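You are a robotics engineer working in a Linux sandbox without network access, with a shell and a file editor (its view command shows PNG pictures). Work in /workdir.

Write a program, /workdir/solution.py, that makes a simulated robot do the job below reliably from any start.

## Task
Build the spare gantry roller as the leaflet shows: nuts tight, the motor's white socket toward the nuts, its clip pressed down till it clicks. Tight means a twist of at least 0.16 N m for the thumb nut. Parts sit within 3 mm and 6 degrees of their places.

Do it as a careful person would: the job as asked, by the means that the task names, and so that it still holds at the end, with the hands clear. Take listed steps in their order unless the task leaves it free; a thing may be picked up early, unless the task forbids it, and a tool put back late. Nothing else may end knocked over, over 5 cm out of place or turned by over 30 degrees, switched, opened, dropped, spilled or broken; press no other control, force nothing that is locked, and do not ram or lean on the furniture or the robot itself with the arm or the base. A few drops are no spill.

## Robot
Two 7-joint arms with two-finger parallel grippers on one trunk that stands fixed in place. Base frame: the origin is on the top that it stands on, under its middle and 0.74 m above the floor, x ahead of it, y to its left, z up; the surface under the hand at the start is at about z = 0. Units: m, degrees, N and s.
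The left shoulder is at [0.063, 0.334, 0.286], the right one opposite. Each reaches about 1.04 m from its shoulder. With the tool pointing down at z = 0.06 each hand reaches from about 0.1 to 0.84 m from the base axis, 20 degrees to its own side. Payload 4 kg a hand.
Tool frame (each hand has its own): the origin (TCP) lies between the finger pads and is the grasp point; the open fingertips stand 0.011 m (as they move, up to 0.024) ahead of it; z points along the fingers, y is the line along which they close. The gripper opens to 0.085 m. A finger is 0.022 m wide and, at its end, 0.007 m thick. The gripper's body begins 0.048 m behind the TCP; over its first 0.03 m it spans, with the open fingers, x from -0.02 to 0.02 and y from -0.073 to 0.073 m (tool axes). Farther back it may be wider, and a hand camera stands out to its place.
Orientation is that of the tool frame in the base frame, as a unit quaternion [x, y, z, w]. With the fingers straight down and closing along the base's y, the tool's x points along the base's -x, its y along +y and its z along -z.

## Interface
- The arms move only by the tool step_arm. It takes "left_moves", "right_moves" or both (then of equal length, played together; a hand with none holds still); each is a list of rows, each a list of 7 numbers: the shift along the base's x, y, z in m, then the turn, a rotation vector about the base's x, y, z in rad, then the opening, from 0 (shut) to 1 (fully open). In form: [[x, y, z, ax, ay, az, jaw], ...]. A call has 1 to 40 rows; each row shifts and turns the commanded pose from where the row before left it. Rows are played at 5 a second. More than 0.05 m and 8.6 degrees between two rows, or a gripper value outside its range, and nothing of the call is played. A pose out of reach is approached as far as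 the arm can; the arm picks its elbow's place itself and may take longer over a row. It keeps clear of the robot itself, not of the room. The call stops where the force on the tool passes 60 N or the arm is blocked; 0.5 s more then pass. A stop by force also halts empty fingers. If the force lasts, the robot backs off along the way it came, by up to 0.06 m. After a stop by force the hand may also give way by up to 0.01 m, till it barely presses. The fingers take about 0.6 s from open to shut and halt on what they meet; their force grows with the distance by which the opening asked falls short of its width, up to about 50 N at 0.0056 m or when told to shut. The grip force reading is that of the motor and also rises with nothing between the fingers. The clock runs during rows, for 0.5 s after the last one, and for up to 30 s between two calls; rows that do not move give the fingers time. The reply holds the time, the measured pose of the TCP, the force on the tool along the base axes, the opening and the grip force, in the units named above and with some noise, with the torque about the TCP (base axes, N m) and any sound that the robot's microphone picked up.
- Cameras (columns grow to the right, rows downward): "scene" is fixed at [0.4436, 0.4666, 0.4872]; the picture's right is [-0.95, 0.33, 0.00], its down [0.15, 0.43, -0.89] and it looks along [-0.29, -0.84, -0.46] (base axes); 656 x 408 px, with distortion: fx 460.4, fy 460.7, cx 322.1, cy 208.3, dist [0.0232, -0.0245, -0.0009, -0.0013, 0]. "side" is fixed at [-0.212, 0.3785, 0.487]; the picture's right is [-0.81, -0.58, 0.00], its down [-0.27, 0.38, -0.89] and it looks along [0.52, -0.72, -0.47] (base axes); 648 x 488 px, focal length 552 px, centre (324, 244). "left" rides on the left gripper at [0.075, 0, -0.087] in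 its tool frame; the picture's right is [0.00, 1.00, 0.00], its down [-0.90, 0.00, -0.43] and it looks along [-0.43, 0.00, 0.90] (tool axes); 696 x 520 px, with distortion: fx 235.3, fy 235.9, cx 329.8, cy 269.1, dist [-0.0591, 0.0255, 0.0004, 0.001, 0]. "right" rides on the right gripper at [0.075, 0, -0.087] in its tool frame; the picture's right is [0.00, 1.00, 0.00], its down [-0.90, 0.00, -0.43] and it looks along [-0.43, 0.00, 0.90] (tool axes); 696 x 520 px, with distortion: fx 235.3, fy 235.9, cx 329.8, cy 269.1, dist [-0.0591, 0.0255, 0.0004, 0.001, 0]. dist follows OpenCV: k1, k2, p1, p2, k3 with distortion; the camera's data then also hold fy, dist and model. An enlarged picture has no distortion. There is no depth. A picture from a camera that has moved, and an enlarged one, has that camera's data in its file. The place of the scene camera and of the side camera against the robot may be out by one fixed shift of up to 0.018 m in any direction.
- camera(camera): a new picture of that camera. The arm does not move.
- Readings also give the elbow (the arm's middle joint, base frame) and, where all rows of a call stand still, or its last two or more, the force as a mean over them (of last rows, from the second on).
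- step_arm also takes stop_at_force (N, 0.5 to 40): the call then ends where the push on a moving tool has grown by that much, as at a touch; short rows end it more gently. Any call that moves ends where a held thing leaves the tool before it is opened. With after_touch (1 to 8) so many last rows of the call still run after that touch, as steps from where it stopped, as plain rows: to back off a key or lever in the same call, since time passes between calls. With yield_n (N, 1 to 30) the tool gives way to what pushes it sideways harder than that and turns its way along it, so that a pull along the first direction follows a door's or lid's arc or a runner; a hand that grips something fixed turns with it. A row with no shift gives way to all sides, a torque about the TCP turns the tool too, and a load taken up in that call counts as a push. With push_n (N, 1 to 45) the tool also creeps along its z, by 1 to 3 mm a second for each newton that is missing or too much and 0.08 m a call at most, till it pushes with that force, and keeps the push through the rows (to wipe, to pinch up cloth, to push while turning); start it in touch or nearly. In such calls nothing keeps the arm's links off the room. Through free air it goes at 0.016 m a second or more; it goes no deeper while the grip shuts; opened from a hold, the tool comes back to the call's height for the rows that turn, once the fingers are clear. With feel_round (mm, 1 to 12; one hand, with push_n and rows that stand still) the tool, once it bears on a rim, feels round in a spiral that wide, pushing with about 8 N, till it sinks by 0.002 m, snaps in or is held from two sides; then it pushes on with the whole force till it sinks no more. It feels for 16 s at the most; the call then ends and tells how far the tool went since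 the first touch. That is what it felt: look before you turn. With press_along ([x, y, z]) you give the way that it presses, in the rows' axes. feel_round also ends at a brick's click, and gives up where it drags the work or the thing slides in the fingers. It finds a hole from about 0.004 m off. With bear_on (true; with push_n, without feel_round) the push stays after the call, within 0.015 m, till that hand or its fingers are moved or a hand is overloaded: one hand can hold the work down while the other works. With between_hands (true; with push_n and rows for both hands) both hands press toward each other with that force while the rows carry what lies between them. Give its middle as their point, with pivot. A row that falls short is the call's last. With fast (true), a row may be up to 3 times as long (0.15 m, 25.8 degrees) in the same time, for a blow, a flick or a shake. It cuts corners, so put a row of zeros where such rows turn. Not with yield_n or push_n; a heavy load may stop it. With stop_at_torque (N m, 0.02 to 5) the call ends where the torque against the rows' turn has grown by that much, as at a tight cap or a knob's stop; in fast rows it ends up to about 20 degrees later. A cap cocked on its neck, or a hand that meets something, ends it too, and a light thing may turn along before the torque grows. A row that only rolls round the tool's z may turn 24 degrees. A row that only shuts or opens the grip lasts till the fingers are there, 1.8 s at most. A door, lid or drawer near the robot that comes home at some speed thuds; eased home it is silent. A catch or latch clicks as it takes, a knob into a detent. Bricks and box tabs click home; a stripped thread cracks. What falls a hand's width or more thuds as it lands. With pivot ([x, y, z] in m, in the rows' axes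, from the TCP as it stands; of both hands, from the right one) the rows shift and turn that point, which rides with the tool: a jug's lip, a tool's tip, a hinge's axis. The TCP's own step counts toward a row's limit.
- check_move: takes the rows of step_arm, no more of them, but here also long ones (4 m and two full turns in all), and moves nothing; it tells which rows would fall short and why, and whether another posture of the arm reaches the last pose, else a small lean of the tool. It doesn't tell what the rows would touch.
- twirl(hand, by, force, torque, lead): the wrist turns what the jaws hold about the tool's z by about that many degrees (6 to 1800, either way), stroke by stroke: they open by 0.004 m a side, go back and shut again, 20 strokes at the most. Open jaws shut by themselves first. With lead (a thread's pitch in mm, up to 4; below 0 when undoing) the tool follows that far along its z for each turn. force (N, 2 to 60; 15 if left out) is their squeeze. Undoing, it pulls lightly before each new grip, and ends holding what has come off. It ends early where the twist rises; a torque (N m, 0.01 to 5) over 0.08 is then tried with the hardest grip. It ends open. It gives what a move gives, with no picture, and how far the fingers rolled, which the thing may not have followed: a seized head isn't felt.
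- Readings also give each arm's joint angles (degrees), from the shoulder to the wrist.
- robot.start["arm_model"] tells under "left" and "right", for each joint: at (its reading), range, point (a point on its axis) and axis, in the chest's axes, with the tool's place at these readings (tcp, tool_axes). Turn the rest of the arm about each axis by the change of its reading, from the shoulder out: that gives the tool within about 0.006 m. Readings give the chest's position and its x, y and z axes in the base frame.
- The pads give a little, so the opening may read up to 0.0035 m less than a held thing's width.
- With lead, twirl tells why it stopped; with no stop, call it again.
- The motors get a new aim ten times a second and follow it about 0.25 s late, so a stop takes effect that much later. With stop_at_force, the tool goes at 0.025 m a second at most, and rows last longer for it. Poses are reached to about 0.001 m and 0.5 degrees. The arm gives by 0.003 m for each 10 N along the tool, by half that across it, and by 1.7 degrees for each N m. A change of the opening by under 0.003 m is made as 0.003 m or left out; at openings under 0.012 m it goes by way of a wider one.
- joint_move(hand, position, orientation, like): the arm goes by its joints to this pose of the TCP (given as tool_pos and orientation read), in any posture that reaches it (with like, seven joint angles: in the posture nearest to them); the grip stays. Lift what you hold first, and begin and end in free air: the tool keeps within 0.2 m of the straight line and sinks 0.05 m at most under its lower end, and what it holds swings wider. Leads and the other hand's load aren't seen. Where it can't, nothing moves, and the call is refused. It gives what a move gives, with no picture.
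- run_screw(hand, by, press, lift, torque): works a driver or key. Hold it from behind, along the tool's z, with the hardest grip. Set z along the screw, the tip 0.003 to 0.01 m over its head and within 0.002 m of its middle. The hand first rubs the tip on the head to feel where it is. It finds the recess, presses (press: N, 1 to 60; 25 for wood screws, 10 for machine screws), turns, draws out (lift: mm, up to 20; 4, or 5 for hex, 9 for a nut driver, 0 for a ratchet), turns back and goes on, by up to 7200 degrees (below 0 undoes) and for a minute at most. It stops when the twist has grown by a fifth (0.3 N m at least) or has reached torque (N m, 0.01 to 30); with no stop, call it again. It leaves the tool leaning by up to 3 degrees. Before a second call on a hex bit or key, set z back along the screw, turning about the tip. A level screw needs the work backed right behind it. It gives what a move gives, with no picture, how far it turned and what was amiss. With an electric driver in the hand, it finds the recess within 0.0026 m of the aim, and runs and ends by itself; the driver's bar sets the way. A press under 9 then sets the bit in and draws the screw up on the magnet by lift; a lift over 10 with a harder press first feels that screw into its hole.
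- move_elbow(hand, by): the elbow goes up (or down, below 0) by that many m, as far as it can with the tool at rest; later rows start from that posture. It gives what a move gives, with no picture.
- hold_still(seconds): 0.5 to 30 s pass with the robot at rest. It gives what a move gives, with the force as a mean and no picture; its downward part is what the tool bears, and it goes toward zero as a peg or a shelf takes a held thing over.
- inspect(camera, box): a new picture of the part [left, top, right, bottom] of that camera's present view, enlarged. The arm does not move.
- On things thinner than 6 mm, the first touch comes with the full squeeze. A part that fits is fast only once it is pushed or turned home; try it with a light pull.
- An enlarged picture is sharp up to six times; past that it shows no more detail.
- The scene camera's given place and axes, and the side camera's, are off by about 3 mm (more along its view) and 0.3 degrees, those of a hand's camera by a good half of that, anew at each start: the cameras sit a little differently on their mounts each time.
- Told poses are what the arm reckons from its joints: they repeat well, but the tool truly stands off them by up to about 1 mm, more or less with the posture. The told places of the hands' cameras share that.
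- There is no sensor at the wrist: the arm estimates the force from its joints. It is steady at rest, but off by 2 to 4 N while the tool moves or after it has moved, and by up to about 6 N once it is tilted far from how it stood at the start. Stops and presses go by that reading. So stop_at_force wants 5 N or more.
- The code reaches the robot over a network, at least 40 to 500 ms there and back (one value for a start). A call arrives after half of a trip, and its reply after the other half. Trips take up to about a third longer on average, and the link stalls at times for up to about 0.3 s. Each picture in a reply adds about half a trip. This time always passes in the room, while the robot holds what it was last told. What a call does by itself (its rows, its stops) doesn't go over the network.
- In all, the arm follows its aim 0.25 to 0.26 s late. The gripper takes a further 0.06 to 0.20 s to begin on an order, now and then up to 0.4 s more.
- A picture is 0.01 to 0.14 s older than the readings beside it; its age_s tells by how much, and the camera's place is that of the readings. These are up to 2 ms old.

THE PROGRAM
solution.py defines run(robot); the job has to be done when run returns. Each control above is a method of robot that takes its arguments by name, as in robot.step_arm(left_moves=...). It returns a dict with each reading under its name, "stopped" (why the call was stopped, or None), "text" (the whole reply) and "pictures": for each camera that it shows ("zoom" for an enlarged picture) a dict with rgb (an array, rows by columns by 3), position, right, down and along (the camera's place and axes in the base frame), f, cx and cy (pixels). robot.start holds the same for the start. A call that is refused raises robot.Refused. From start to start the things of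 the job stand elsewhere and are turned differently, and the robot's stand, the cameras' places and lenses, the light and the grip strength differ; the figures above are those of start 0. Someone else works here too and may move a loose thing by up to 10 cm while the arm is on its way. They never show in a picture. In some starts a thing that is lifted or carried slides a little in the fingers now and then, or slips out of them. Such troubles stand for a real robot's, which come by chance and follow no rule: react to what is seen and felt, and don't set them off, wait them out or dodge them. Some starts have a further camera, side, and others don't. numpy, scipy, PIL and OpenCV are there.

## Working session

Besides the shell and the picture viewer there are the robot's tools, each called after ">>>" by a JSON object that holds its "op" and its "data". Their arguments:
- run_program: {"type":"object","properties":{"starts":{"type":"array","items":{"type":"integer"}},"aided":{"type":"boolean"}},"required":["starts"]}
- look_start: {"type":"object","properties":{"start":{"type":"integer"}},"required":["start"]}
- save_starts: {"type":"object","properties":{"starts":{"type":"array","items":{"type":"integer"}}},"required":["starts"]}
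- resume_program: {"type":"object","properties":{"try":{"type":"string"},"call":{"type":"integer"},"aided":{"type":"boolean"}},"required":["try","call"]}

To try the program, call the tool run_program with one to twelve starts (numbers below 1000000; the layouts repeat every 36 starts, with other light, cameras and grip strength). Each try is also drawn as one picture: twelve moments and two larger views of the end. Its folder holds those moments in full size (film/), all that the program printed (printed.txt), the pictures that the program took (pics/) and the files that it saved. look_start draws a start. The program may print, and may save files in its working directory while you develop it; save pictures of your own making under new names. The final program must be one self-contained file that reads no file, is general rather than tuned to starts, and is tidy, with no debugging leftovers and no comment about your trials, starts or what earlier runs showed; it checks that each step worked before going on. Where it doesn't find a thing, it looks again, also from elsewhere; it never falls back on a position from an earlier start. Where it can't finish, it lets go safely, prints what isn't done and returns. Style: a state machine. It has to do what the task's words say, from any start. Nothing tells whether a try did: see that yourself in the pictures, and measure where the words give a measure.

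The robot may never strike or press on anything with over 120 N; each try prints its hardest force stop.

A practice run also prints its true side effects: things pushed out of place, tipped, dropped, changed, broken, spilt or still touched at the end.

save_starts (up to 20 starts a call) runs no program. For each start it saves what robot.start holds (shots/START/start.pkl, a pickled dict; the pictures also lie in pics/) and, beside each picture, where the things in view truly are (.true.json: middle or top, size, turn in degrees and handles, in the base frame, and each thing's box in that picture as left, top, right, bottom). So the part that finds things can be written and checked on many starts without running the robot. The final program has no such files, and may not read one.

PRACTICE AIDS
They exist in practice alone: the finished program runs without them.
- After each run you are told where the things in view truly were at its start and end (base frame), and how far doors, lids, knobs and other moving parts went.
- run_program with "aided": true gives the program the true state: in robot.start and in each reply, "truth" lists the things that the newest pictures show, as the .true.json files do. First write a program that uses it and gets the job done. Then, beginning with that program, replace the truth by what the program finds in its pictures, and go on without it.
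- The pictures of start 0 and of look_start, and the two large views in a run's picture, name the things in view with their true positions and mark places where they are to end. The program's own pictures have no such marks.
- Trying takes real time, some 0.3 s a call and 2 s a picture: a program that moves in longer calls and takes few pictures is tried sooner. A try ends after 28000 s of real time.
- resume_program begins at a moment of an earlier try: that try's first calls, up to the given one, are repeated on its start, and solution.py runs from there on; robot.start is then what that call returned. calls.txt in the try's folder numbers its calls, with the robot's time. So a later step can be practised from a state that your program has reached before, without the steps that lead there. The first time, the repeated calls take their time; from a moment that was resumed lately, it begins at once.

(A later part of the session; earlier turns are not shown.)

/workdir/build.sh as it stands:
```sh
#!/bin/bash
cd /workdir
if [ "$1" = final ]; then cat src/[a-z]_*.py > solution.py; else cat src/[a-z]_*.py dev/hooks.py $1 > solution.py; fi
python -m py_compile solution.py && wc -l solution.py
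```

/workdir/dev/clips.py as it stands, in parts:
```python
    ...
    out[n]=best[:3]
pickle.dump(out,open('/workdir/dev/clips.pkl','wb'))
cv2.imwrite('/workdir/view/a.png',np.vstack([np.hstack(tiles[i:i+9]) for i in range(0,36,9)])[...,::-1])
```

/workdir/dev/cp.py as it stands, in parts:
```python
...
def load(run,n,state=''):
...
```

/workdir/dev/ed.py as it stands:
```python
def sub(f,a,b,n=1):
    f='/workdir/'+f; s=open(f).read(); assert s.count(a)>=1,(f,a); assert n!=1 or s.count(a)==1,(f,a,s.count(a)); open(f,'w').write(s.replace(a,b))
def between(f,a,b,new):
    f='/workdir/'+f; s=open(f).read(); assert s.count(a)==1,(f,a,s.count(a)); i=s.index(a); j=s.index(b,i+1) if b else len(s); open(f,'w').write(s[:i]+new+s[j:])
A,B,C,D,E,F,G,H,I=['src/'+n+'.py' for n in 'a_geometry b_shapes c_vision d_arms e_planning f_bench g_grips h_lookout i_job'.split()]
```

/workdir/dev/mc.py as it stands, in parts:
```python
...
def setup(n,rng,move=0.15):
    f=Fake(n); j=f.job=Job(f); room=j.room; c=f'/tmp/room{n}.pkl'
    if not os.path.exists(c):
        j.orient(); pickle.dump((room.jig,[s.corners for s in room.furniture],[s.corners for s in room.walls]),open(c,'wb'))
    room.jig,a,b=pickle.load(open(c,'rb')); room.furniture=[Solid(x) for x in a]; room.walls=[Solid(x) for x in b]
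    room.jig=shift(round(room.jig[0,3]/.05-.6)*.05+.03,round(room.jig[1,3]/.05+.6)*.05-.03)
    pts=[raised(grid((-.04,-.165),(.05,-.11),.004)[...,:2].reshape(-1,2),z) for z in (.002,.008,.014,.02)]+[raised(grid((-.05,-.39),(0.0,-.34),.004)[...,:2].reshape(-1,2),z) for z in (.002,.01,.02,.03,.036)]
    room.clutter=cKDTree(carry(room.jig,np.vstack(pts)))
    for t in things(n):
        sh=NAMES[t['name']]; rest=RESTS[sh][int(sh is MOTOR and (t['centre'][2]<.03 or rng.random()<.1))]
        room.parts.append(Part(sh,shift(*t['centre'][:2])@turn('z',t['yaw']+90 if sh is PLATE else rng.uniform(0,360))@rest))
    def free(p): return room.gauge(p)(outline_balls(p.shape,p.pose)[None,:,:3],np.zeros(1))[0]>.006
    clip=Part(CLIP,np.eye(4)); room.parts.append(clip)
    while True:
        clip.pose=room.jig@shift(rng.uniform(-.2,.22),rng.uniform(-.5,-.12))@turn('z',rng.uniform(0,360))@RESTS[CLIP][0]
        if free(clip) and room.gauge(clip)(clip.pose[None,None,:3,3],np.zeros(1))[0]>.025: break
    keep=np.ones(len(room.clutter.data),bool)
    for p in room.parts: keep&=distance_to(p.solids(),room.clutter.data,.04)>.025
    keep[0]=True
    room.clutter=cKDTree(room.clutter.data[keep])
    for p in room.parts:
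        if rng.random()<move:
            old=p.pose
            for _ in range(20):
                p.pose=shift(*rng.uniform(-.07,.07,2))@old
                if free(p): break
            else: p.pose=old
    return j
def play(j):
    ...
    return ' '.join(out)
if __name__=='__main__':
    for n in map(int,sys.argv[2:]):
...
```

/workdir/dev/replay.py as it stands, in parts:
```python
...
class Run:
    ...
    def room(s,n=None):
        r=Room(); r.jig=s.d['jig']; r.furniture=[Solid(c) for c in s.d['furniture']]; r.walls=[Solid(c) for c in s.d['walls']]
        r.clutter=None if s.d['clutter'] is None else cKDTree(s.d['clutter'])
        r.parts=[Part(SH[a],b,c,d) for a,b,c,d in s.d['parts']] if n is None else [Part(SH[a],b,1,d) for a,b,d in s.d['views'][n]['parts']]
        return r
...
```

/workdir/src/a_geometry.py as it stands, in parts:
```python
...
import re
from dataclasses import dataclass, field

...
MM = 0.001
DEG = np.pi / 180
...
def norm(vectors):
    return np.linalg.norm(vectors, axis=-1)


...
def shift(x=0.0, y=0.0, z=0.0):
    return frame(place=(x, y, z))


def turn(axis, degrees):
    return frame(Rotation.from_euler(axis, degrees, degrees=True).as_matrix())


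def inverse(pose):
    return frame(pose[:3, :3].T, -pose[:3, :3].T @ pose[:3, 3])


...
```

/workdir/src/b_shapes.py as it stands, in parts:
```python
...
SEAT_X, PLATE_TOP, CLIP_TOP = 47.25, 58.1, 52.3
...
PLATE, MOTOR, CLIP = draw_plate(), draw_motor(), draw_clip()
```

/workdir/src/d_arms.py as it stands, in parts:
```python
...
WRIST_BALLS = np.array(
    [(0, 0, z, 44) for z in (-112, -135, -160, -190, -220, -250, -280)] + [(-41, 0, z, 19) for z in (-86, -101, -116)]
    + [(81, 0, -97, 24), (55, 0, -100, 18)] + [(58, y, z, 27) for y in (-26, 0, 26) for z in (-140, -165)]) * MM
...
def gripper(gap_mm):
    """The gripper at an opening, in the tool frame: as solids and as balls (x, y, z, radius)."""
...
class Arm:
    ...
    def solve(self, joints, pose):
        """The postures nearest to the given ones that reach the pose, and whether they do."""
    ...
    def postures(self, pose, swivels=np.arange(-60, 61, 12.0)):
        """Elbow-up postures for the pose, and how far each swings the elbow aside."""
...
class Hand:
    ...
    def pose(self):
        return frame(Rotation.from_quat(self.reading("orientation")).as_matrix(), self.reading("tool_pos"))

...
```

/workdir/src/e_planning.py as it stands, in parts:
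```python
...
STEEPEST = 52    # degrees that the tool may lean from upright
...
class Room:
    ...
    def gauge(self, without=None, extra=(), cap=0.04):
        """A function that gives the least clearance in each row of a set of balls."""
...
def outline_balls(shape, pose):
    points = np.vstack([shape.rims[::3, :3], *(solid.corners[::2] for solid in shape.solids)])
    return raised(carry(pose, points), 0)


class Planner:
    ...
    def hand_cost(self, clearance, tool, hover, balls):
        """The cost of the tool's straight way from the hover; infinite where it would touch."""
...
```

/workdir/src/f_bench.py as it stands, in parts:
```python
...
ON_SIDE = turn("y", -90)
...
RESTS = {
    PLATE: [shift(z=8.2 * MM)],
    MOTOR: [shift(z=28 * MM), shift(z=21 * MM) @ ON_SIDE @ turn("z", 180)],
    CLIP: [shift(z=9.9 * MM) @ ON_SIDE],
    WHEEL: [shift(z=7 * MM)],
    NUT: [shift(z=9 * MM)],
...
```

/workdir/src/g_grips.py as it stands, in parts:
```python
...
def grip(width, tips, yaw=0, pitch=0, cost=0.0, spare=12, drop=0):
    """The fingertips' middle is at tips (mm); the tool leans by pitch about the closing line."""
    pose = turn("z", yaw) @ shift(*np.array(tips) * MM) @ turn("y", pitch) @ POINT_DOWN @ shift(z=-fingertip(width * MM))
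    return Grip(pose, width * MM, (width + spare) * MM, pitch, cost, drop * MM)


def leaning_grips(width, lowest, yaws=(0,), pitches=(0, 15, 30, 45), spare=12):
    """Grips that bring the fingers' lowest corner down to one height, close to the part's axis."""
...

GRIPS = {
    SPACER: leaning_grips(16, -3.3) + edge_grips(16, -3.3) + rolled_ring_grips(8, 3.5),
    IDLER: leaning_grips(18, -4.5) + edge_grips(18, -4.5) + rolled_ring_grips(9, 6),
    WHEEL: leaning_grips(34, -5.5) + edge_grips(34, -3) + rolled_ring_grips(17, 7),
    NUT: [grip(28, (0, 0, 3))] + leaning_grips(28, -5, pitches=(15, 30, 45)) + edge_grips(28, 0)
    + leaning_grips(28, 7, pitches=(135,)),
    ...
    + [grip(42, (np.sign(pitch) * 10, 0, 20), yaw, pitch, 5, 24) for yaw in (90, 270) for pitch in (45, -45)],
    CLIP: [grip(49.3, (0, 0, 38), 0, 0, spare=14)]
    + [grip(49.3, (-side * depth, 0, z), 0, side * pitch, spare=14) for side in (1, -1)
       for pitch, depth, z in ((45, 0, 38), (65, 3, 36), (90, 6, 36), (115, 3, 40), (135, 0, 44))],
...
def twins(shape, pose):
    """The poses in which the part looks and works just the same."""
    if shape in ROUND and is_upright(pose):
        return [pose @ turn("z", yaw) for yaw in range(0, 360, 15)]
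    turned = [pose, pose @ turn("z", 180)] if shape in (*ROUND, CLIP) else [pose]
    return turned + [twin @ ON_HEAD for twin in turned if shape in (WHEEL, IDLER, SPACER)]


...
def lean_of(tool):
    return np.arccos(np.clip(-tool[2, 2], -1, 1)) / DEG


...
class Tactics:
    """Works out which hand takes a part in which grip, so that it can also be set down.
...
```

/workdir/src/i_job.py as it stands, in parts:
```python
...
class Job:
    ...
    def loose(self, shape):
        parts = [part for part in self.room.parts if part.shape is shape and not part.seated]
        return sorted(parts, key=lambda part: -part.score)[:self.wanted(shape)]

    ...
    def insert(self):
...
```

View /workdir/view/a.png

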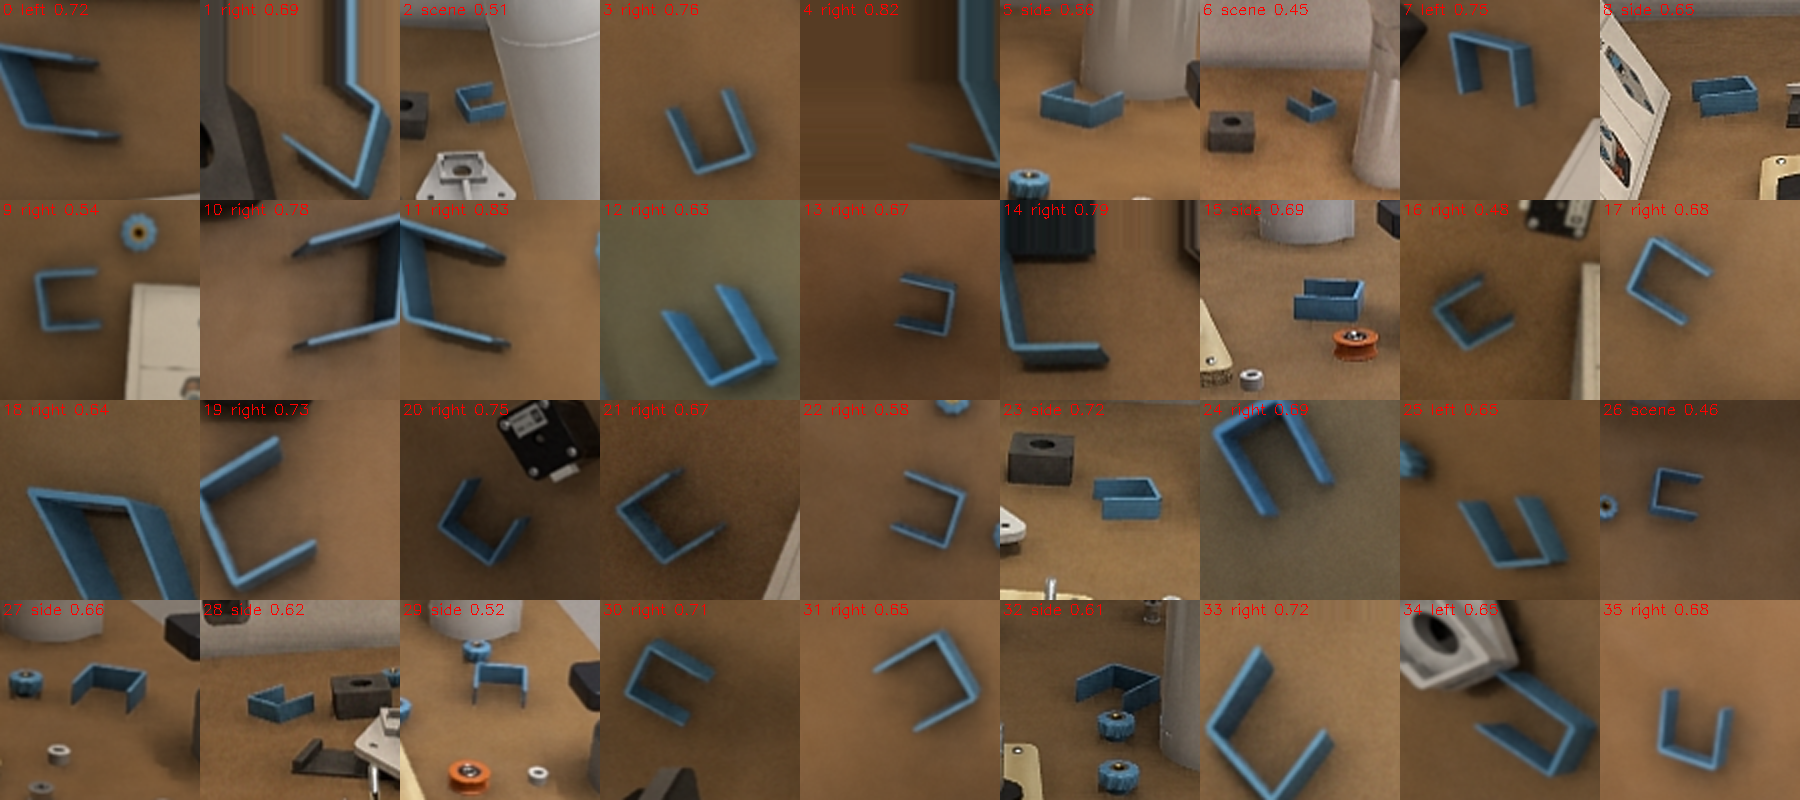

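```bash
cd /workdir/dev; python - <<'E'
import sys; sys.path.insert(0,'/workdir/dev')
from ed import *
sub('/workdir/dev/mc.py','''    while True:
        clip.pose=''','''    real=pickle.load(open('/workdir/dev/clips.pkl','rb'))[n][2]
    clip.pose=shift(*real[:2,3])@turn('z',np.arctan2(real[1,2],real[0,2])/DEG-np.arctan2(RESTS[CLIP][0][1,2],RESTS[CLIP][0][0,2])/DEG)@RESTS[CLIP][0]
    while os.environ.get('RANDOM_CLIP'):
        clip.pose=''')
E
cat > wclip.py <<'E'
from mc import *
def clip_only(n,seed=0,move=0,clipmove=0):
    rng=np.random.default_rng(seed*100+n)
    j=setup(n,rng,move=move)
    while j.todo[0][0] is not CLIP:
        q=j.loose(j.todo[0][0])[0]; q.pose=j.seat; q.seated=True; j.todo.pop(0)
    for h in j.hands: h.calibrated=True
    p=j.loose(CLIP)[0]
    if clipmove:
        old=p.pose
        for _ in range(30):
            p.pose=shift(*rng.uniform(-.07,.07,2))@old
            if j.room.gauge(p)(outline_balls(p.shape,p.pose)[None,:,:3],np.zeros(1))[0]>.004 and j.room.gauge(p)(p.pose[None,None,:3,3],np.zeros(1))[0]>0.01: break
        else: p.pose=old
    return j
if __name__=='__main__':
    seed=int(sys.argv[1])
    for n in (map(int,sys.argv[2:]) if sys.argv[2:] else range(36)):
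        j=clip_only(n,seed,0,seed); p=j.loose(CLIP)[0]; t=time.time()
        print(n,(p.pose[:2,3]*1e3).round(),'legs',round(np.arctan2(-p.pose[1,2],-p.pose[0,2])/DEG),play(j).replace('\n',' '),'[%.0fs]'%(time.time()-t),flush=True)
E
grep -n "^RESTS" -A8 ../src/*.py | head -30; grep -n "^CLIP" -A6 ../src/b_shapes.py; time python wclip.py 0
```

```text
../src/f_bench.py:10:RESTS = {
../src/f_bench.py-11-    PLATE: [shift(z=8.2 * MM)],
../src/f_bench.py-12-    MOTOR: [shift(z=28 * MM), shift(z=21 * MM) @ ON_SIDE @ turn("z", 180)],
../src/f_bench.py-13-    CLIP: [shift(z=9.9 * MM) @ ON_SIDE],
../src/f_bench.py-14-    WHEEL: [shift(z=7 * MM)],
../src/f_bench.py-15-    NUT: [shift(z=9 * MM)],
../src/f_bench.py-16-    IDLER: [shift(z=6 * MM)],
../src/f_bench.py-17-    SPACER: [shift(z=5 * MM)],
../src/f_bench.py-18-}
0 [ 443. -624.] legs 108 clip/r/p90/c49/ASIDE/1s [1s]
1 [ 334. -324.] legs 100 clip/r/p-90/c49/ASIDE/1s [1s]
2 [486. -70.] legs 141 clip/r/p-65/c49/ASIDE/2s [2s]
3 [ 326. -351.] legs -82  [0s]
4 [ 360. -479.] legs 179  [1s]
5 [ 245. -343.] legs -116  [0s]
6 [ 100. -451.] legs -54  NOWAY clip [100.2, -451.2, 9.9, -54.0, 90.0]  [1s]
7 [ 465. -291.] legs -175 clip/r/p-90/c45/ASIDE/1s [1s]
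8 [ 289. -358.] legs -141 clip/l/p-90/c62/ASIDE/1s [2s]
9 [ 391. -424.] legs -78  [0s]
10 [ 432. -335.] legs 122  [0s]
11 [ 328. -441.] legs -71 clip/r/p115/c65/ASIDE/1s [1s]
12 [ 107. -174.] legs -126 clip/r/p-65/c54/ASIDE/1s [1s]
13 [ 491. -325.] legs -95 clip/r/p90/c48/ASIDE/1s [1s]
14 [ 126. -233.] legs -10  TROUBLE no clear route for the left arm clip [126.1, -232.9, 9.9, -10.3, 90.0]   TROUBLE no clear route for the left arm clip [126.1, -232.9, 9.9, -10.3, 90.0]   TROUBLE no clear route for the left arm clip [126.1, -232.9, 9.9, -10.3, 90.0]   TROUBLE no clear route for the left arm clip [126.1, -232.9, 9.9, -10.3, 90.0]   TROUBLE no clear route for the left arm clip [126.1, -232.9, 9.9, -10.3, 90.0]  clip/l/p135/c77/ASIDE/2s [33s]
15 [ 409. -393.] legs -148 clip/r/p90/c49/ASIDE/1s [2s]
16 [ 359. -768.] legs 142 clip/r/p-90/c47/ASIDE/1s [2s]
17 [318. -98.] legs 2  [0s]
18 [390. -74.] legs -135 clip/r/p-90/c43/ASIDE/1s [1s]
19 [ 416. -762.] legs 32 clip/r/p90/c52/ASIDE/1s [2s]
20 [ 372. -528.] legs 119 clip/r/p-90/c54/ASIDE/1s [1s]
21 [ 173. -460.] legs -17 clip/r/p-135/c64/ASIDE/1s [2s]
22 [ 257. -491.] legs 133 clip/r/p90/c51/ASIDE/1s [1s]
23 [ 392. -523.] legs -124  [0s]
24 [ 331. -239.] legs 20 clip/l/p90/c54/ASIDE/1s [2s]
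25 [ 331. -430.] legs 100  [0s]
26 [ 465. -253.] legs -24  [0s]
27 [ 269. -334.] legs -38  [1s]
28 [  87. -674.] legs 124 clip/r/p-90/c50/ASIDE/1s [1s]
29 [ 177. -428.] legs 137 clip/r/p-65/c78/ASIDE/1s [2s]
30 [ 451. -271.] legs -145  [1s]
31 [ 200. -715.] legs 7  [0s]
32 [ 252. -672.] legs 15  [1s]
33 [ 368. -422.] legs -171 clip/r/p90/c52/ASIDE/1s [1s]
34 [ 463. -486.] legs 140 clip/r/p-90/c47/ASIDE/1s [1s]
35 [ 171. -800.] legs -108  [0s]Traceback (most recent call last):
  File "<stdin>", line 3, in <module>
  File "/workdir/dev/ed.py", line 2, in sub
    f='/workdir/'+f; s=open(f).read(); assert s.count(a)>=1,(f,a); assert n!=1 or s.count(a)==1,(f,a,s.count(a)); open(f,'w').write(s.replace(a,b))
                       ~~~~^^^
FileNotFoundError: [Errno 2] No such file or directory: '/workdir//workdir/dev/mc.py'

real	1m9.184s
user	1m39.722s
sys	0m0.218s
```

```bash
cd /workdir/dev; python - <<'E'
import sys; sys.path.insert(0,'/workdir/dev')
from ed import *
sub('dev/mc.py','''    while True:
        clip.pose=''','''    real=pickle.load(open('/workdir/dev/clips.pkl','rb'))[n][2]
    clip.pose=shift(*real[:2,3])@turn('z',np.arctan2(real[1,2],real[0,2])/DEG-np.arctan2(RESTS[CLIP][0][1,2],RESTS[CLIP][0][0,2])/DEG)@RESTS[CLIP][0]
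    while os.environ.get('RANDOM_CLIP'):
        clip.pose=''')
E
time python wclip.py 0
```

```text
0 [ 428. -395.] legs 84  [0s]
1 [ 182. -328.] legs -121  [0s]
2 [ 144. -270.] legs -157  [0s]
3 [ 362. -512.] legs -163  [0s]
4 [ 210. -501.] legs -94 clip/l/p-65/c68/ASIDE/1s [2s]
5 [  92. -266.] legs -129  [0s]
6 [ 155. -528.] legs -55  NOWAY clip [154.8, -527.7, 9.9, -55.3, 90.0]  [1s]
7 [ 443. -232.] legs -15  [0s]
8 [ 387. -330.] legs 12 clip/r/p90/c57/ASIDE/1s [1s]
9 [ 463. -352.] legs 92 clip/r/p-90/c50/ASIDE/1s [1s]
10 [ 331. -440.] legs -78  [1s]
11 [ 350. -420.] legs 77 clip/r/p-90/c45/ASIDE/1s [1s]
12 [ 363. -527.] legs -161  [0s]
13 [ 470. -388.] legs -103 clip/r/p90/c49/ASIDE/1s [2s]
14 [ 223. -247.] legs 91 clip/l/p90/c58/ASIDE/1s [2s]
15 [ 121. -101.] legs -23 clip/l/p-90/c62/ASIDE/1s [2s]
16 [ 514. -533.] legs 121 clip/r/p90/c48/ASIDE/2s [2s]
17 [358. -68.] legs 56 clip/r/p-90/c46/ASIDE/1s [1s]
18 [ 240. -310.] legs 178  [0s]
19 [ 281. -625.] legs 113 clip/r/p-90/c50/ASIDE/1s [1s]
20 [ 404. -431.] legs 137 clip/r/p-90/c46/ASIDE/1s [1s]
21 [ 459. -275.] legs 119  [0s]
22 [ 433. -405.] legs -112 clip/r/p90/c50/ASIDE/1s [1s]
23 [ 201. -340.] legs 10 clip/l/p115/c67/ASIDE/1s [2s]
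24 [ 364. -225.] legs 23 clip/r/p-90/c51/ASIDE/1s [1s]
25 [ 386. -504.] legs -175 clip/r/p-90/c46/ASIDE/1s [1s]
26 [ 513. -409.] legs -94 clip/r/p90/c49/ASIDE/1s [1s]
27 [  76. -133.] legs 52 clip/l/p90/c56/ASIDE/2s [2s]
28 [ 322. -638.] legs -140  [0s]
29 [  75. -165.] legs 72 clip/l/p115/c63/ASIDE/2s [2s]
30 [457. -84.] legs 56  [0s]
31 [ 466. -719.] legs -63  [0s]
32 [ 148. -423.] legs 48  [0s]
33 [ 301. -307.] legs 132 clip/r/p-90/c56/ASIDE/1s [2s]
34 [ 370. -219.] legs -134  [0s]
35 [ 413. -724.] legs 161 clip/r/p-90/c47/ASIDE/2s [2s]
real	0m35.782s
user	0m38.648s
sys	0m0.242s
```

```bash
cd /workdir/dev; cat > w6.py <<'E'
from wclip import *
def explain(j,p):
    T=Tactics(j.planner,{h:0 for h in j.hands}); cl=j.room.gauge(p)
    print([ (s.corners.min(0).round(2),s.corners.max(0).round(2)) for s in j.room.walls])
    for g in GRIPS[p.shape]:
        for tw in twins(p.shape,p.pose):
            tool=tw@g.pose
            if lean_of(tool)>STEEPEST: continue
            balls = np.vstack([gripper(round(gap / MM))[1][::2] for gap in (g.opening, g.width)] + [WRIST_BALLS])
            hover=shift(z=.075)@tool
            s='p%d lean %.0f hc %.1f'%(g.pitch,lean_of(tool),j.planner.hand_cost(cl,tool,hover,balls))
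            for h in j.hands:
                low,sw=h.arm.postures(tool)
                if not len(low): s+=' | %s none span %.0f'%(h.name,1e3*norm(tool[:3,3]-tool[:3,2]*h.arm.wrist-h.arm.shoulder)); continue
                high,reached=h.arm.solve(low,hover)
                slack=np.minimum(h.arm.slack(low),h.arm.slack(high))
                c,r=h.arm.balls(low,WRIST_BALLS[3:7])
                fr=np.array([[cl(c[i:i+1,k:k+1],r[k:k+1])[0] for k in range(c.shape[1])] for i in range(len(c))])
                b=fr.min(1).argmax()
                s+=' | %s slack %.0f free %.0f ball %d %s'%(h.name,slack[b],fr[b].min()*1e3,fr[b].argmin(),reached[b])
            print(s)
if __name__=='__main__':
    j=clip_only(int(sys.argv[1]),int(sys.argv[2]),0,int(sys.argv[2])); explain(j,j.loose(CLIP)[0])
E
python w6.py 6 0; (python wclip.py 1 | grep -E "NOWAY|TROUBLE" | cut -c1-250) & (python wclip.py 2 | grep -E "NOWAY|TROUBLE"| cut -c1-250); wait
```

```text
[(array([ 0.74, -2.03, -0.  ]), array([1.26, 1.98, 2.  ])), (array([-1.21, -1.14, -0.  ]), array([ 1.79, -0.62,  2.  ]))]
p45 lean 45 hc inf | left slack 55 free -63 ball 10 True | right none span 78
p65 lean 25 hc inf | left slack 22 free -82 ball 9 True | right none span 57
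p90 lean 0 hc 0.0 | left none span 833 | right none span 190
p115 lean 25 hc inf | left none span 952 | right slack 9 free -43 ball 10 True
p135 lean 45 hc inf | left none span 1034 | right slack 16 free -117 ball 10 True
p-45 lean 45 hc inf | left slack 55 free -63 ball 10 True | right none span 78
p-65 lean 25 hc inf | left slack 22 free -82 ball 9 True | right none span 57
p-90 lean 0 hc 0.0 | left none span 833 | right none span 190
p-115 lean 25 hc inf | left none span 952 | right slack 9 free -43 ball 10 True
p-135 lean 45 hc inf | left none span 1034 | right slack 16 free -117 ball 10 True
4 [ 229. -486.] legs -94  NOWAY clip [228.5, -485.9, 9.9, -94.4, 90.0]  [1s]
6 [  99. -530.] legs -55  NOWAY clip [99.2, -529.5, 9.9, -55.3, 90.0]  [1s]
4 [ 182. -474.] legs -94  NOWAY clip [181.6, -473.8, 9.9, -94.4, 90.0]  [1s]
6 [ 130. -459.] legs -55  TROUBLE no clear route for the right arm clip [130.2, -458.6, 9.9, -55.3, 90.0]   TROUBLE no clear route for the right arm clip [130.2, -458.6, 9.9, -55.3, 90.0]   TROUBLE no clear route for the right arm clip [130.2, -458.6
12 [ 348. -594.] legs -161  NOWAY clip [348.0, -593.8, 9.9, -160.8, 90.0]  [1s]
34 [ 327. -221.] legs -134  NOWAY clip [327.1, -220.7, 9.9, -133.6, 90.0]  [1s]
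```

```bash
cd /workdir/dev; grep -n "ON_SIDE\s*[,=]" ../src/*.py | head -3; python - <<'E'
import sys; sys.path.insert(0,'/workdir/dev')
from ed import *
sub(A,'from dataclasses import dataclass, field','from dataclasses import dataclass, field, replace')
sub(G,'''GRIPS = {''','''def bridge_grips():
    """Grips on the bridge alone, to shift a lying clip that can't be taken across its legs."""
    return [replace(hold, pose=shift(z=(CLIP_TOP - 2) * MM) @ inverse(ON_SIDE) @ hold.pose, cost=12)
            for hold in leaning_grips(4, -3, (90, 270), spare=16)]


GRIPS = {''')
sub(G,'''    CLIP: [grip(49.3, (0, 0, 38), 0, 0, spare=14)]
''','''    CLIP: [grip(49.3, (0, 0, 38), 0, 0, spare=14)] + bridge_grips()
''')
E
python w6.py 6 0 | head -30;  (python wclip.py 1 4 6 ; python wclip.py 0 6 4 5) & (python wclip.py 2 4 6 12 34| cut -c1-350); wait
```

```text
../src/f_bench.py:8:ON_SIDE = turn("y", -90)
../src/f_bench.py:24:    NUT: [shift(z=13.6 * MM) @ ON_SIDE, shift(z=9 * MM) @ ON_HEAD],
[(array([ 0.74, -2.03, -0.  ]), array([1.26, 1.98, 2.  ])), (array([-1.21, -1.14, -0.  ]), array([ 1.79, -0.62,  2.  ]))]
p-45 lean 45 hc inf | left none span 955 | right slack 13 free -49 ball 10 True
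p-30 lean 30 hc 0.0 | left none span 910 | right slack 3 free -10 ball 10 True
p-15 lean 15 hc 0.0 | left none span 863 | right none span 207
p0 lean 0 hc 0.0 | left none span 821 | right none span 178
p15 lean 15 hc 0.0 | left none span 783 | right none span 178
p30 lean 30 hc 0.0 | left none span 751 | right none span 209
p45 lean 45 hc 0.0 | left none span 732 | right slack 4 free 37 ball 4 True
p-45 lean 45 hc inf | left none span 732 | right slack 4 free 37 ball 4 True
p-30 lean 30 hc 0.0 | left none span 751 | right none span 209
p-15 lean 15 hc 0.0 | left none span 783 | right none span 178
p0 lean 0 hc 0.0 | left none span 821 | right none span 178
p15 lean 15 hc 0.0 | left none span 863 | right none span 207
p30 lean 30 hc 0.0 | left none span 910 | right slack 3 free -10 ball 10 True
p45 lean 45 hc inf | left none span 955 | right slack 11 free -49 ball 10 True
p45 lean 45 hc inf | left slack 55 free -63 ball 10 True | right none span 78
p65 lean 25 hc inf | left slack 22 free -82 ball 9 True | right none span 57
p90 lean 0 hc 0.0 | left none span 833 | right none span 190
p115 lean 25 hc inf | left none span 952 | right slack 9 free -43 ball 10 True
p135 lean 45 hc inf | left none span 1034 | right slack 16 free -117 ball 10 True
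p-45 lean 45 hc inf | left slack 55 free -63 ball 10 True | right none span 78
p-65 lean 25 hc inf | left slack 22 free -82 ball 9 True | right none span 57
p-90 lean 0 hc 0.0 | left none span 833 | right none span 190
p-115 lean 25 hc inf | left none span 952 | right slack 9 free -43 ball 10 True
p-135 lean 45 hc inf | left none span 1034 | right slack 16 free -117 ball 10 True
4 [ 182. -474.] legs -94 clip/r/p-30/c76/ASIDE/2s [2s]
4 [ 229. -486.] legs -94  NOWAY clip [228.5, -485.9, 9.9, -94.4, 90.0]  [1s]
6 [  99. -530.] legs -55 clip/l/p45/c82/ASIDE/2s [2s]
12 [ 359. -519.] legs -161  [0s]
34 [ 434. -192.] legs -134 clip/r/p-90/c48/ASIDE/1s [1s]
6 [ 130. -459.] legs -55  TROUBLE no clear route for the right arm clip [130.2, -458.6, 9.9, -55.3, 90.0]   TROUBLE no clear route for the right arm clip [130.2, -458.6, 9.9, -55.3, 90.0]   TROUBLE no clear route for the right arm clip [130.2, -458.6, 9.9, -55.3, 90.0]  clip/r/p45/c111/ASIDE/6s [30s]
6 [ 155. -528.] legs -55 clip/r/p45/c87/ASIDE/1s [1s]
4 [ 210. -501.] legs -94 clip/l/p-65/c68/ASIDE/2s [2s]
5 [  92. -266.] legs -129  [0s]
```

```bash
cd /workdir; cat dev/quick.py; cat dev/hooks.py; cat dev/sum.sh; ./build.sh dev/quick.py; cd dev; (nohup python mc.py 0 $(seq 0 35) > /tmp/mc0.txt 2>&1 &)
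```

```text
# only the third nut is run down
_run_down = Job.run_down
def run_down(self):
    if self.wanted(NUT) > 1:
        self.withdraw(self.plan.place, 0.02)
        part = self.plan.part; part.pose, part.seated = shift(z=0.0065) @ self.seat, True
        self.todo.pop(0); self.setbacks, self.unfinished = 0, None
        return self.choose
    return _run_down(self)
Job.run_down = run_down


# DEV HOOKS
import pickle as _pk, time as _tm, traceback as _tb
np.set_printoptions(precision=4, suppress=True, linewidth=200)
_LOG = []; _T0 = _tm.time()
def say(*a):
    if not _LOG: _LOG.append(open('log.txt', 'w'))
    print(*a, file=_LOG[0], flush=True)
def xyy(T): return (T[:3,3]*1000).round(1).tolist()+[round(float(np.degrees(np.arctan2(T[1,0],T[0,0]))),1),round(float(np.degrees(np.arccos(np.clip(T[2,2],-1,1)))),1)]
_N = [0, None]
_call = Link.call
def call(self, control, **k):
    cpu = _tm.process_time() - (_N[1] or _tm.process_time())
    try: r = _call(self, control, **k)
    except Trouble as e:
        say('REFUSED', e, k.get('position'), np.round(k.get('like', 0))); _N[1] = _tm.process_time(); raise
    _N[0] += 1; R = self.readings
    h = k.get('hand') or k.get('camera') or ('left' if 'left_moves' in k else 'right' if 'right_moves' in k else None)
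    line = '#%d t%.1f r%.0f cpu%.1f %s %s' % (_N[0], R['time_s'], _tm.time() - _T0, cpu, control, h or '')
    if control not in ('camera', 'inspect', 'hold_still'):
        rows = k.get(h + '_moves')
        line += ' ' + str({a: b for a, b in k.items() if a not in ('hand', 'position', 'orientation', 'like', h + '_moves')} or '')
        if rows: line += ' %drows d%s jaw%.1f' % (len(rows), (np.array(rows)[:, :3].sum(0) * 1000).round(1), rows[-1][6] * 85.3)
        line += ' -> %s F%s gap%.1f gf%.0f q%s' % ((np.array(R[h + '_tool_pos']) * 1000).round(1), R[h + '_force'], R[h + '_finger_gap'] * 1000, R[h + '_grasp_force'], np.round(R[h + '_joint angles']).astype(int))
        if 'like' in k: line += ' off%.0f' % abs(np.array(k['like']) - R[h + '_joint angles']).max()
    extra = [l for l in r['text'].split('\n') if l.strip() and not l.startswith(('time_s', 'left_', 'right_', 'chest', 'stopped')) and (control == 'twirl' or 'joints allow' not in l)]
    if control not in ('camera', 'inspect'): line += ' | ' + ' / '.join(extra) if extra else ''
    if control == 'step_arm' and (r.get('stopped') or 23 < rows[-1][6] * 85.3 < 26 or 27 < R[h + '_finger_gap'] * 1e3 < 29): line += ' T%s' % R[h + '_wrist_torque']
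    if r.get('stopped'): line += ' STOP:' + (str(r['stopped'])[:19] + ' touch' if 'as much as was asked' in r['stopped'] and control == 'step_arm' else str(r['stopped']))
    say(line); _N[1] = _tm.process_time()
    return r
Link.call = call
_V = {}
_pic = Hand.picture
def picture(self, window=None, blockers=()):
    v = _pic(self, window, blockers); v.number = _N[0]
    _V[v.number] = dict(hand=self.name, camera=self.camera, pose=v.pose, bench=v.bench, tool=self.pose, gap=self.gap, blockers=[b.corners for b in blockers],
                        joints=self.joints, zoom=window is not None, parts=[(p.shape.name, p.pose, p.seated) for p in _JOB[0].room.parts], jig=_JOB[0].room.jig)
    return v
Hand.picture = picture
_FITS = []
_fit = fit
def fit(views, shape, guess, slack, reaches, blockers=()):
    f = _fit(views, shape, guess, slack, reaches, blockers)
    _FITS.append(([getattr(v, 'number', 0) for v in views], shape.name, guess, f.pose, f.support, f.colour, f.seen))
    return f
_JOB = []
_init = Job.__init__
def init(self, robot):
    _JOB.append(self); _init(self, robot)
Job.__init__ = init
_CHECKPOINTS = ('choose', 'aim', 'tighten', 'press', 'seek', 'recover')
def _named():
    d = {('shape', x.name): x for x in (JIG, BOARD, BASE, LEAFLET, *STOCK)}
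    d.update({('grip', sh.name, i): g for sh in GRIPS for i, g in enumerate(GRIPS[sh])})
    d.update({('class', k): v for k, v in globals().items() if isinstance(v, type) and v.__module__ == Job.__module__})
    return d
def _save(job, state):
    import io, zlib
    ids = {id(v): k for k, v in _named().items()}; ids[id(job.link.robot)] = ('robot',)
    ids.update({id(v): ('none',) for v in job.lookout.overviews})
    ids.update({id(h.first_view.rgb): ('none',) for h in job.hands}); ids.update({id(h.first_view._tones): ('dict',) for h in job.hands})
    if 'pictures' in job.link.readings: ids[id(job.link.readings['pictures'])] = ('dict',)
    class P(_pk.Pickler):
        def persistent_id(self, o): return ids.get(id(o))
        def reducer_override(self, o):
            if type(o).__name__ == 'method': return (str, (o.__name__,))
            return NotImplemented
    b = io.BytesIO()
    try: P(b).dump((job, state, _N[0]))
    except Exception as e: say('no checkpoint', e); return
    open('cp_%d_%s.z' % (_N[0], state), 'wb').write(zlib.compress(b.getvalue()))
def _load(blob, robot):
    import io, zlib
    named = _named()
    class U(_pk.Unpickler):
        def persistent_load(self, k): return {'robot': robot, 'none': None, 'dict': {}}[k[0]] if len(k) == 1 else named[k]
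    job, state, n = U(io.BytesIO(zlib.decompress(blob))).load()
    job.lookout.overviews = []; _JOB.append(job); _N[0] = n
    job.link.readings.update(robot.start)
    if isinstance(getattr(job, 'unfinished', None), str): job.unfinished = getattr(job, job.unfinished)
    return job, state
_U = [1e3, 1e3, 1e3, 57.3, 57.3, 57.3]
def _d(a, b): return (step_between(a, b) * _U).round(1)
def _f(f): return 'sup%.2f col%.2f seen%.2f' % (f.support, f.colour, f.seen)
def _wrap(cls, name):
    f = getattr(cls, name)
    def g(self, *a, **k):
        if cls is Job:
            say('==', name)
            if name in _CHECKPOINTS: _save(self, name)
        before = a[1].pose if name == 'locate' else None
        try: r = f(self, *a, **k)
        except Trouble as e:
            if cls is Job: say('TROUBLE in', name, ':', e)
            raise
        if name == 'calibrate': say('mount', _d(np.eye(4), inverse(CAMERA) @ a[0].camera), 'jig', xyy(self.room.jig))
        if name in ('choose', 'recover') and self.plan and r in (self.approach, self.bring):
            p = self.plan; say('plan', p.part.shape.name, xyy(p.part.pose), p.hand.name, 'pitch', p.grip.pitch, 'cost %.1f pick %.1f place %.1f' % (p.cost, p.pick.cost, p.place.cost), p.pick.joints.round(), p.place.joints.round(), '' if p.to_seat else 'ASIDE %s' % xyy(p.place.tool @ inverse(p.grip.pose)))
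        if name == 'locate': say('locate', a[1].shape.name, xyy(r.pose), _d(before, r.pose), _f(r))
        if name == 'in_fingers': say('held', a[1].name, _d(a[2], r.pose), _f(r))
 
        if name == 'jig_from': say('seat', _d(self.room.jig, r), 'sup%.2f seen%.2f' % (_FITS[-1][4], _FITS[-1][6]))
        if name == 'shows_seated':
            b = _FITS[-1]; say('on_seat', a[1].shape.name, r, _d(a[2], b[3]), np.round(b[4:], 2))
        if name in ('run_down', 'tighten', 'start_nut'): say('turned %.0f real %.0f' % (self.turned, _tm.time() - _T0), xyy(self.hand.order))
        if name == 'insert': say('inserted', _d(self.goal @ inverse(self.in_hand), self.hand.pose), 'entry %.1f' % (self.entry() * 1e3))
        if name in ('survey', 'seek'):
            say('parts', '; '.join('%s %d,%d,%d/%d %.2f' % (p.shape.name, *xyy(p.pose)[:3], xyy(p.pose)[4], p.score) for p in self.room.parts if not p.seated))
        return r
    g.__name__ = name
    setattr(cls, name, g)
for _n in 'orient survey seek choose approach pick bring aim insert start_nut run_down tighten revisit release press verify recover finish give_up'.split():
    if hasattr(Job, _n): _wrap(Job, _n)
for _n in 'calibrate locate in_fingers jig_from shows_seated'.split(): _wrap(Lookout, _n)
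_run = run
def run(robot):
    try: _run(robot)
    except Exception:
        say(_tb.format_exc()); print('CRASH', _tb.format_exc()[-150:])
    finally:
        j = _JOB[0]
        _pk.dump(dict(views=_V, fits=_FITS, jig=j.room.jig, furniture=[s.corners for s in j.room.furniture], walls=[s.corners for s in j.room.walls],
                      clutter=None if j.room.clutter is None else j.room.clutter.data, parts=[(p.shape.name, p.pose, p.score, p.seated) for p in j.room.parts]), open('dump.pkl', 'wb'))
#!/bin/bash
# short account of a run
for r in "$@"; do f=$(ls -d /workdir/runs/$r* | head -1); echo "--- $f"
python3 - $f/log.txt <<'X'
import sys,re
L=open(sys.argv[1]).read().split('\n'); last=''; out=[]
for l in L:
    if l.startswith('#'): last=' '.join(l.split()[:3])
    if l.startswith('plan'):
        m=re.match(r'plan (\w+) \[(.*?)\] (\w+) pitch (\S+) cost (\S+)',l); out.append('%s %s/%s/p%s/c%.0f%s'%((last.split() or [""])[0],m[1],m[3][0],m[4],float(m[5]),' ASIDE' if 'ASIDE' in l else ''))
    elif l.startswith(('TROUBLE','REFUSED','== seek','== give_up','== finish','Traceback','== revisit')) or 'False' in l[:20] or 'heard' in l: out.append('\n'+last+' '+(l[:150] if 'heard' not in l else l[l.index('heard'):][:40])+'\n')
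    elif 'feel_round' in l: out.append('(feel)')
    elif l.startswith('held'):
        v=[float(x) for x in re.search(r'\[(.*?)\]',l)[1].split()]; s=float(re.search(r'sup([\d.]+)',l)[1])
        if s<.5 or max(map(abs,v[:3]))>2.5 or abs(v[4])>4: out.append('(%s)'%l[:70])
    elif l.startswith('locate') and float(re.search(r'sup([\d.]+)',l)[1])<.6: out.append('(%s)'%l[:120])
    elif l.startswith('seat') and float(re.search(r'sup([\d.]+)',l)[1])<.45: out.append('(%s)'%l[:70])
print(' '.join(out).replace('\n \n','\n').replace('\n ','\n'),last)
X
done
2348 solution.py
```

>>> {"op": "run_program", "data": {"starts": [19]}}

```text
start 19: the program ran to its end; ended at 1167 s after 518 calls; force stops 0; side effects: none; picture: runs/026_start19/film.png
truly, at the start (base frame, m): spacer middle [0.087, -0.177, 0.005], turned 89.0 degrees; spacer middle [0.257, -0.387, 0.005], turned 109.0 degrees; grooved wheel middle [0.388, -0.03, 0.007], turned -160.0 degrees; spacer middle [0.379, 0.076, 0.005], turned -131.0 degrees; spacer middle [0.265, -0.063, 0.005], turned 1.0 degrees; grooved wheel middle [0.049, -0.12, 0.007], turned 65.0 degrees; spacer middle [0.155, -0.072, 0.005], turned 29.0 degrees; spacer middle [0.254, -0.126, 0.005], turned 24.0 degrees; grooved wheel middle [0.35, -0.199, 0.007], turned 113.0 degrees; belt idler middle [0.296, -0.166, 0.006], turned -34.0 degrees; belt idler middle [0.228, -0.049, 0.006], turned 42.0 degrees; motor plate middle [0.152, -0.504, 0.025], turned 107.0 degrees; stepper motor middle [0.065, -0.622, 0.038], turned -178.0 degrees; thumb nut middle [0.142, -0.38, 0.009], turned 122.0 degrees; thumb nut middle [0.34, -0.481, 0.009], turned -131.0 degrees; thumb nut middle [0.392, -0.594, 0.009], turned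 43.0 degrees
truly, at the end (base frame, m): spacer middle [0.18, -0.279, 0.021], turned 120.0 degrees; spacer middle [0.232, -0.238, 0.045], turned 94.0 degrees; grooved wheel middle [0.18, -0.279, 0.033], turned 174.0 degrees; spacer middle [0.231, -0.322, 0.045], turned -161.0 degrees; spacer middle [0.231, -0.238, 0.021], turned 46.0 degrees; grooved wheel middle [0.231, -0.322, 0.033], turned 51.0 degrees; spacer middle [0.231, -0.322, 0.021], turned 16.0 degrees; spacer middle [0.18, -0.279, 0.045], turned 129.0 degrees; grooved wheel middle [0.232, -0.238, 0.033], turned 81.0 degrees; belt idler middle [0.258, -0.266, 0.037], turned -58.0 degrees; belt idler middle [0.257, -0.294, 0.037], turned 115.0 degrees; motor plate middle [0.234, -0.28, 0.061], turned -90.0 degrees; stepper motor middle [0.276, -0.281, 0.067], turned -90.0 degrees; thumb nut middle [0.18, -0.279, 0.067], turned 147.0 degrees; thumb nut middle [0.232, -0.238, 0.073], turned -118.0 degrees; thumb nut middle [0.231, -0.322, 0.073], turned 3.0 degrees
pick: the fingers did not get the idler
bring: the right arm was stopped: stopped (right hand): the held thing left the tool; the commanded pose is now the measured one
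choose: no way to take a spacer
approach: the spacer is not where it was
bring: the left arm was stopped: stopped (left hand): the held thing left the tool; the commanded pose is now the measured one
pick: the left arm was stopped: stopped in row 7 (left hand): the held thing left the tool; the commanded pose is now the measured one
pick: the right arm was stopped: stopped in row 8 (right hand): the held thing left the tool; the commanded pose is now the measured one
The gantry roller is built.
```

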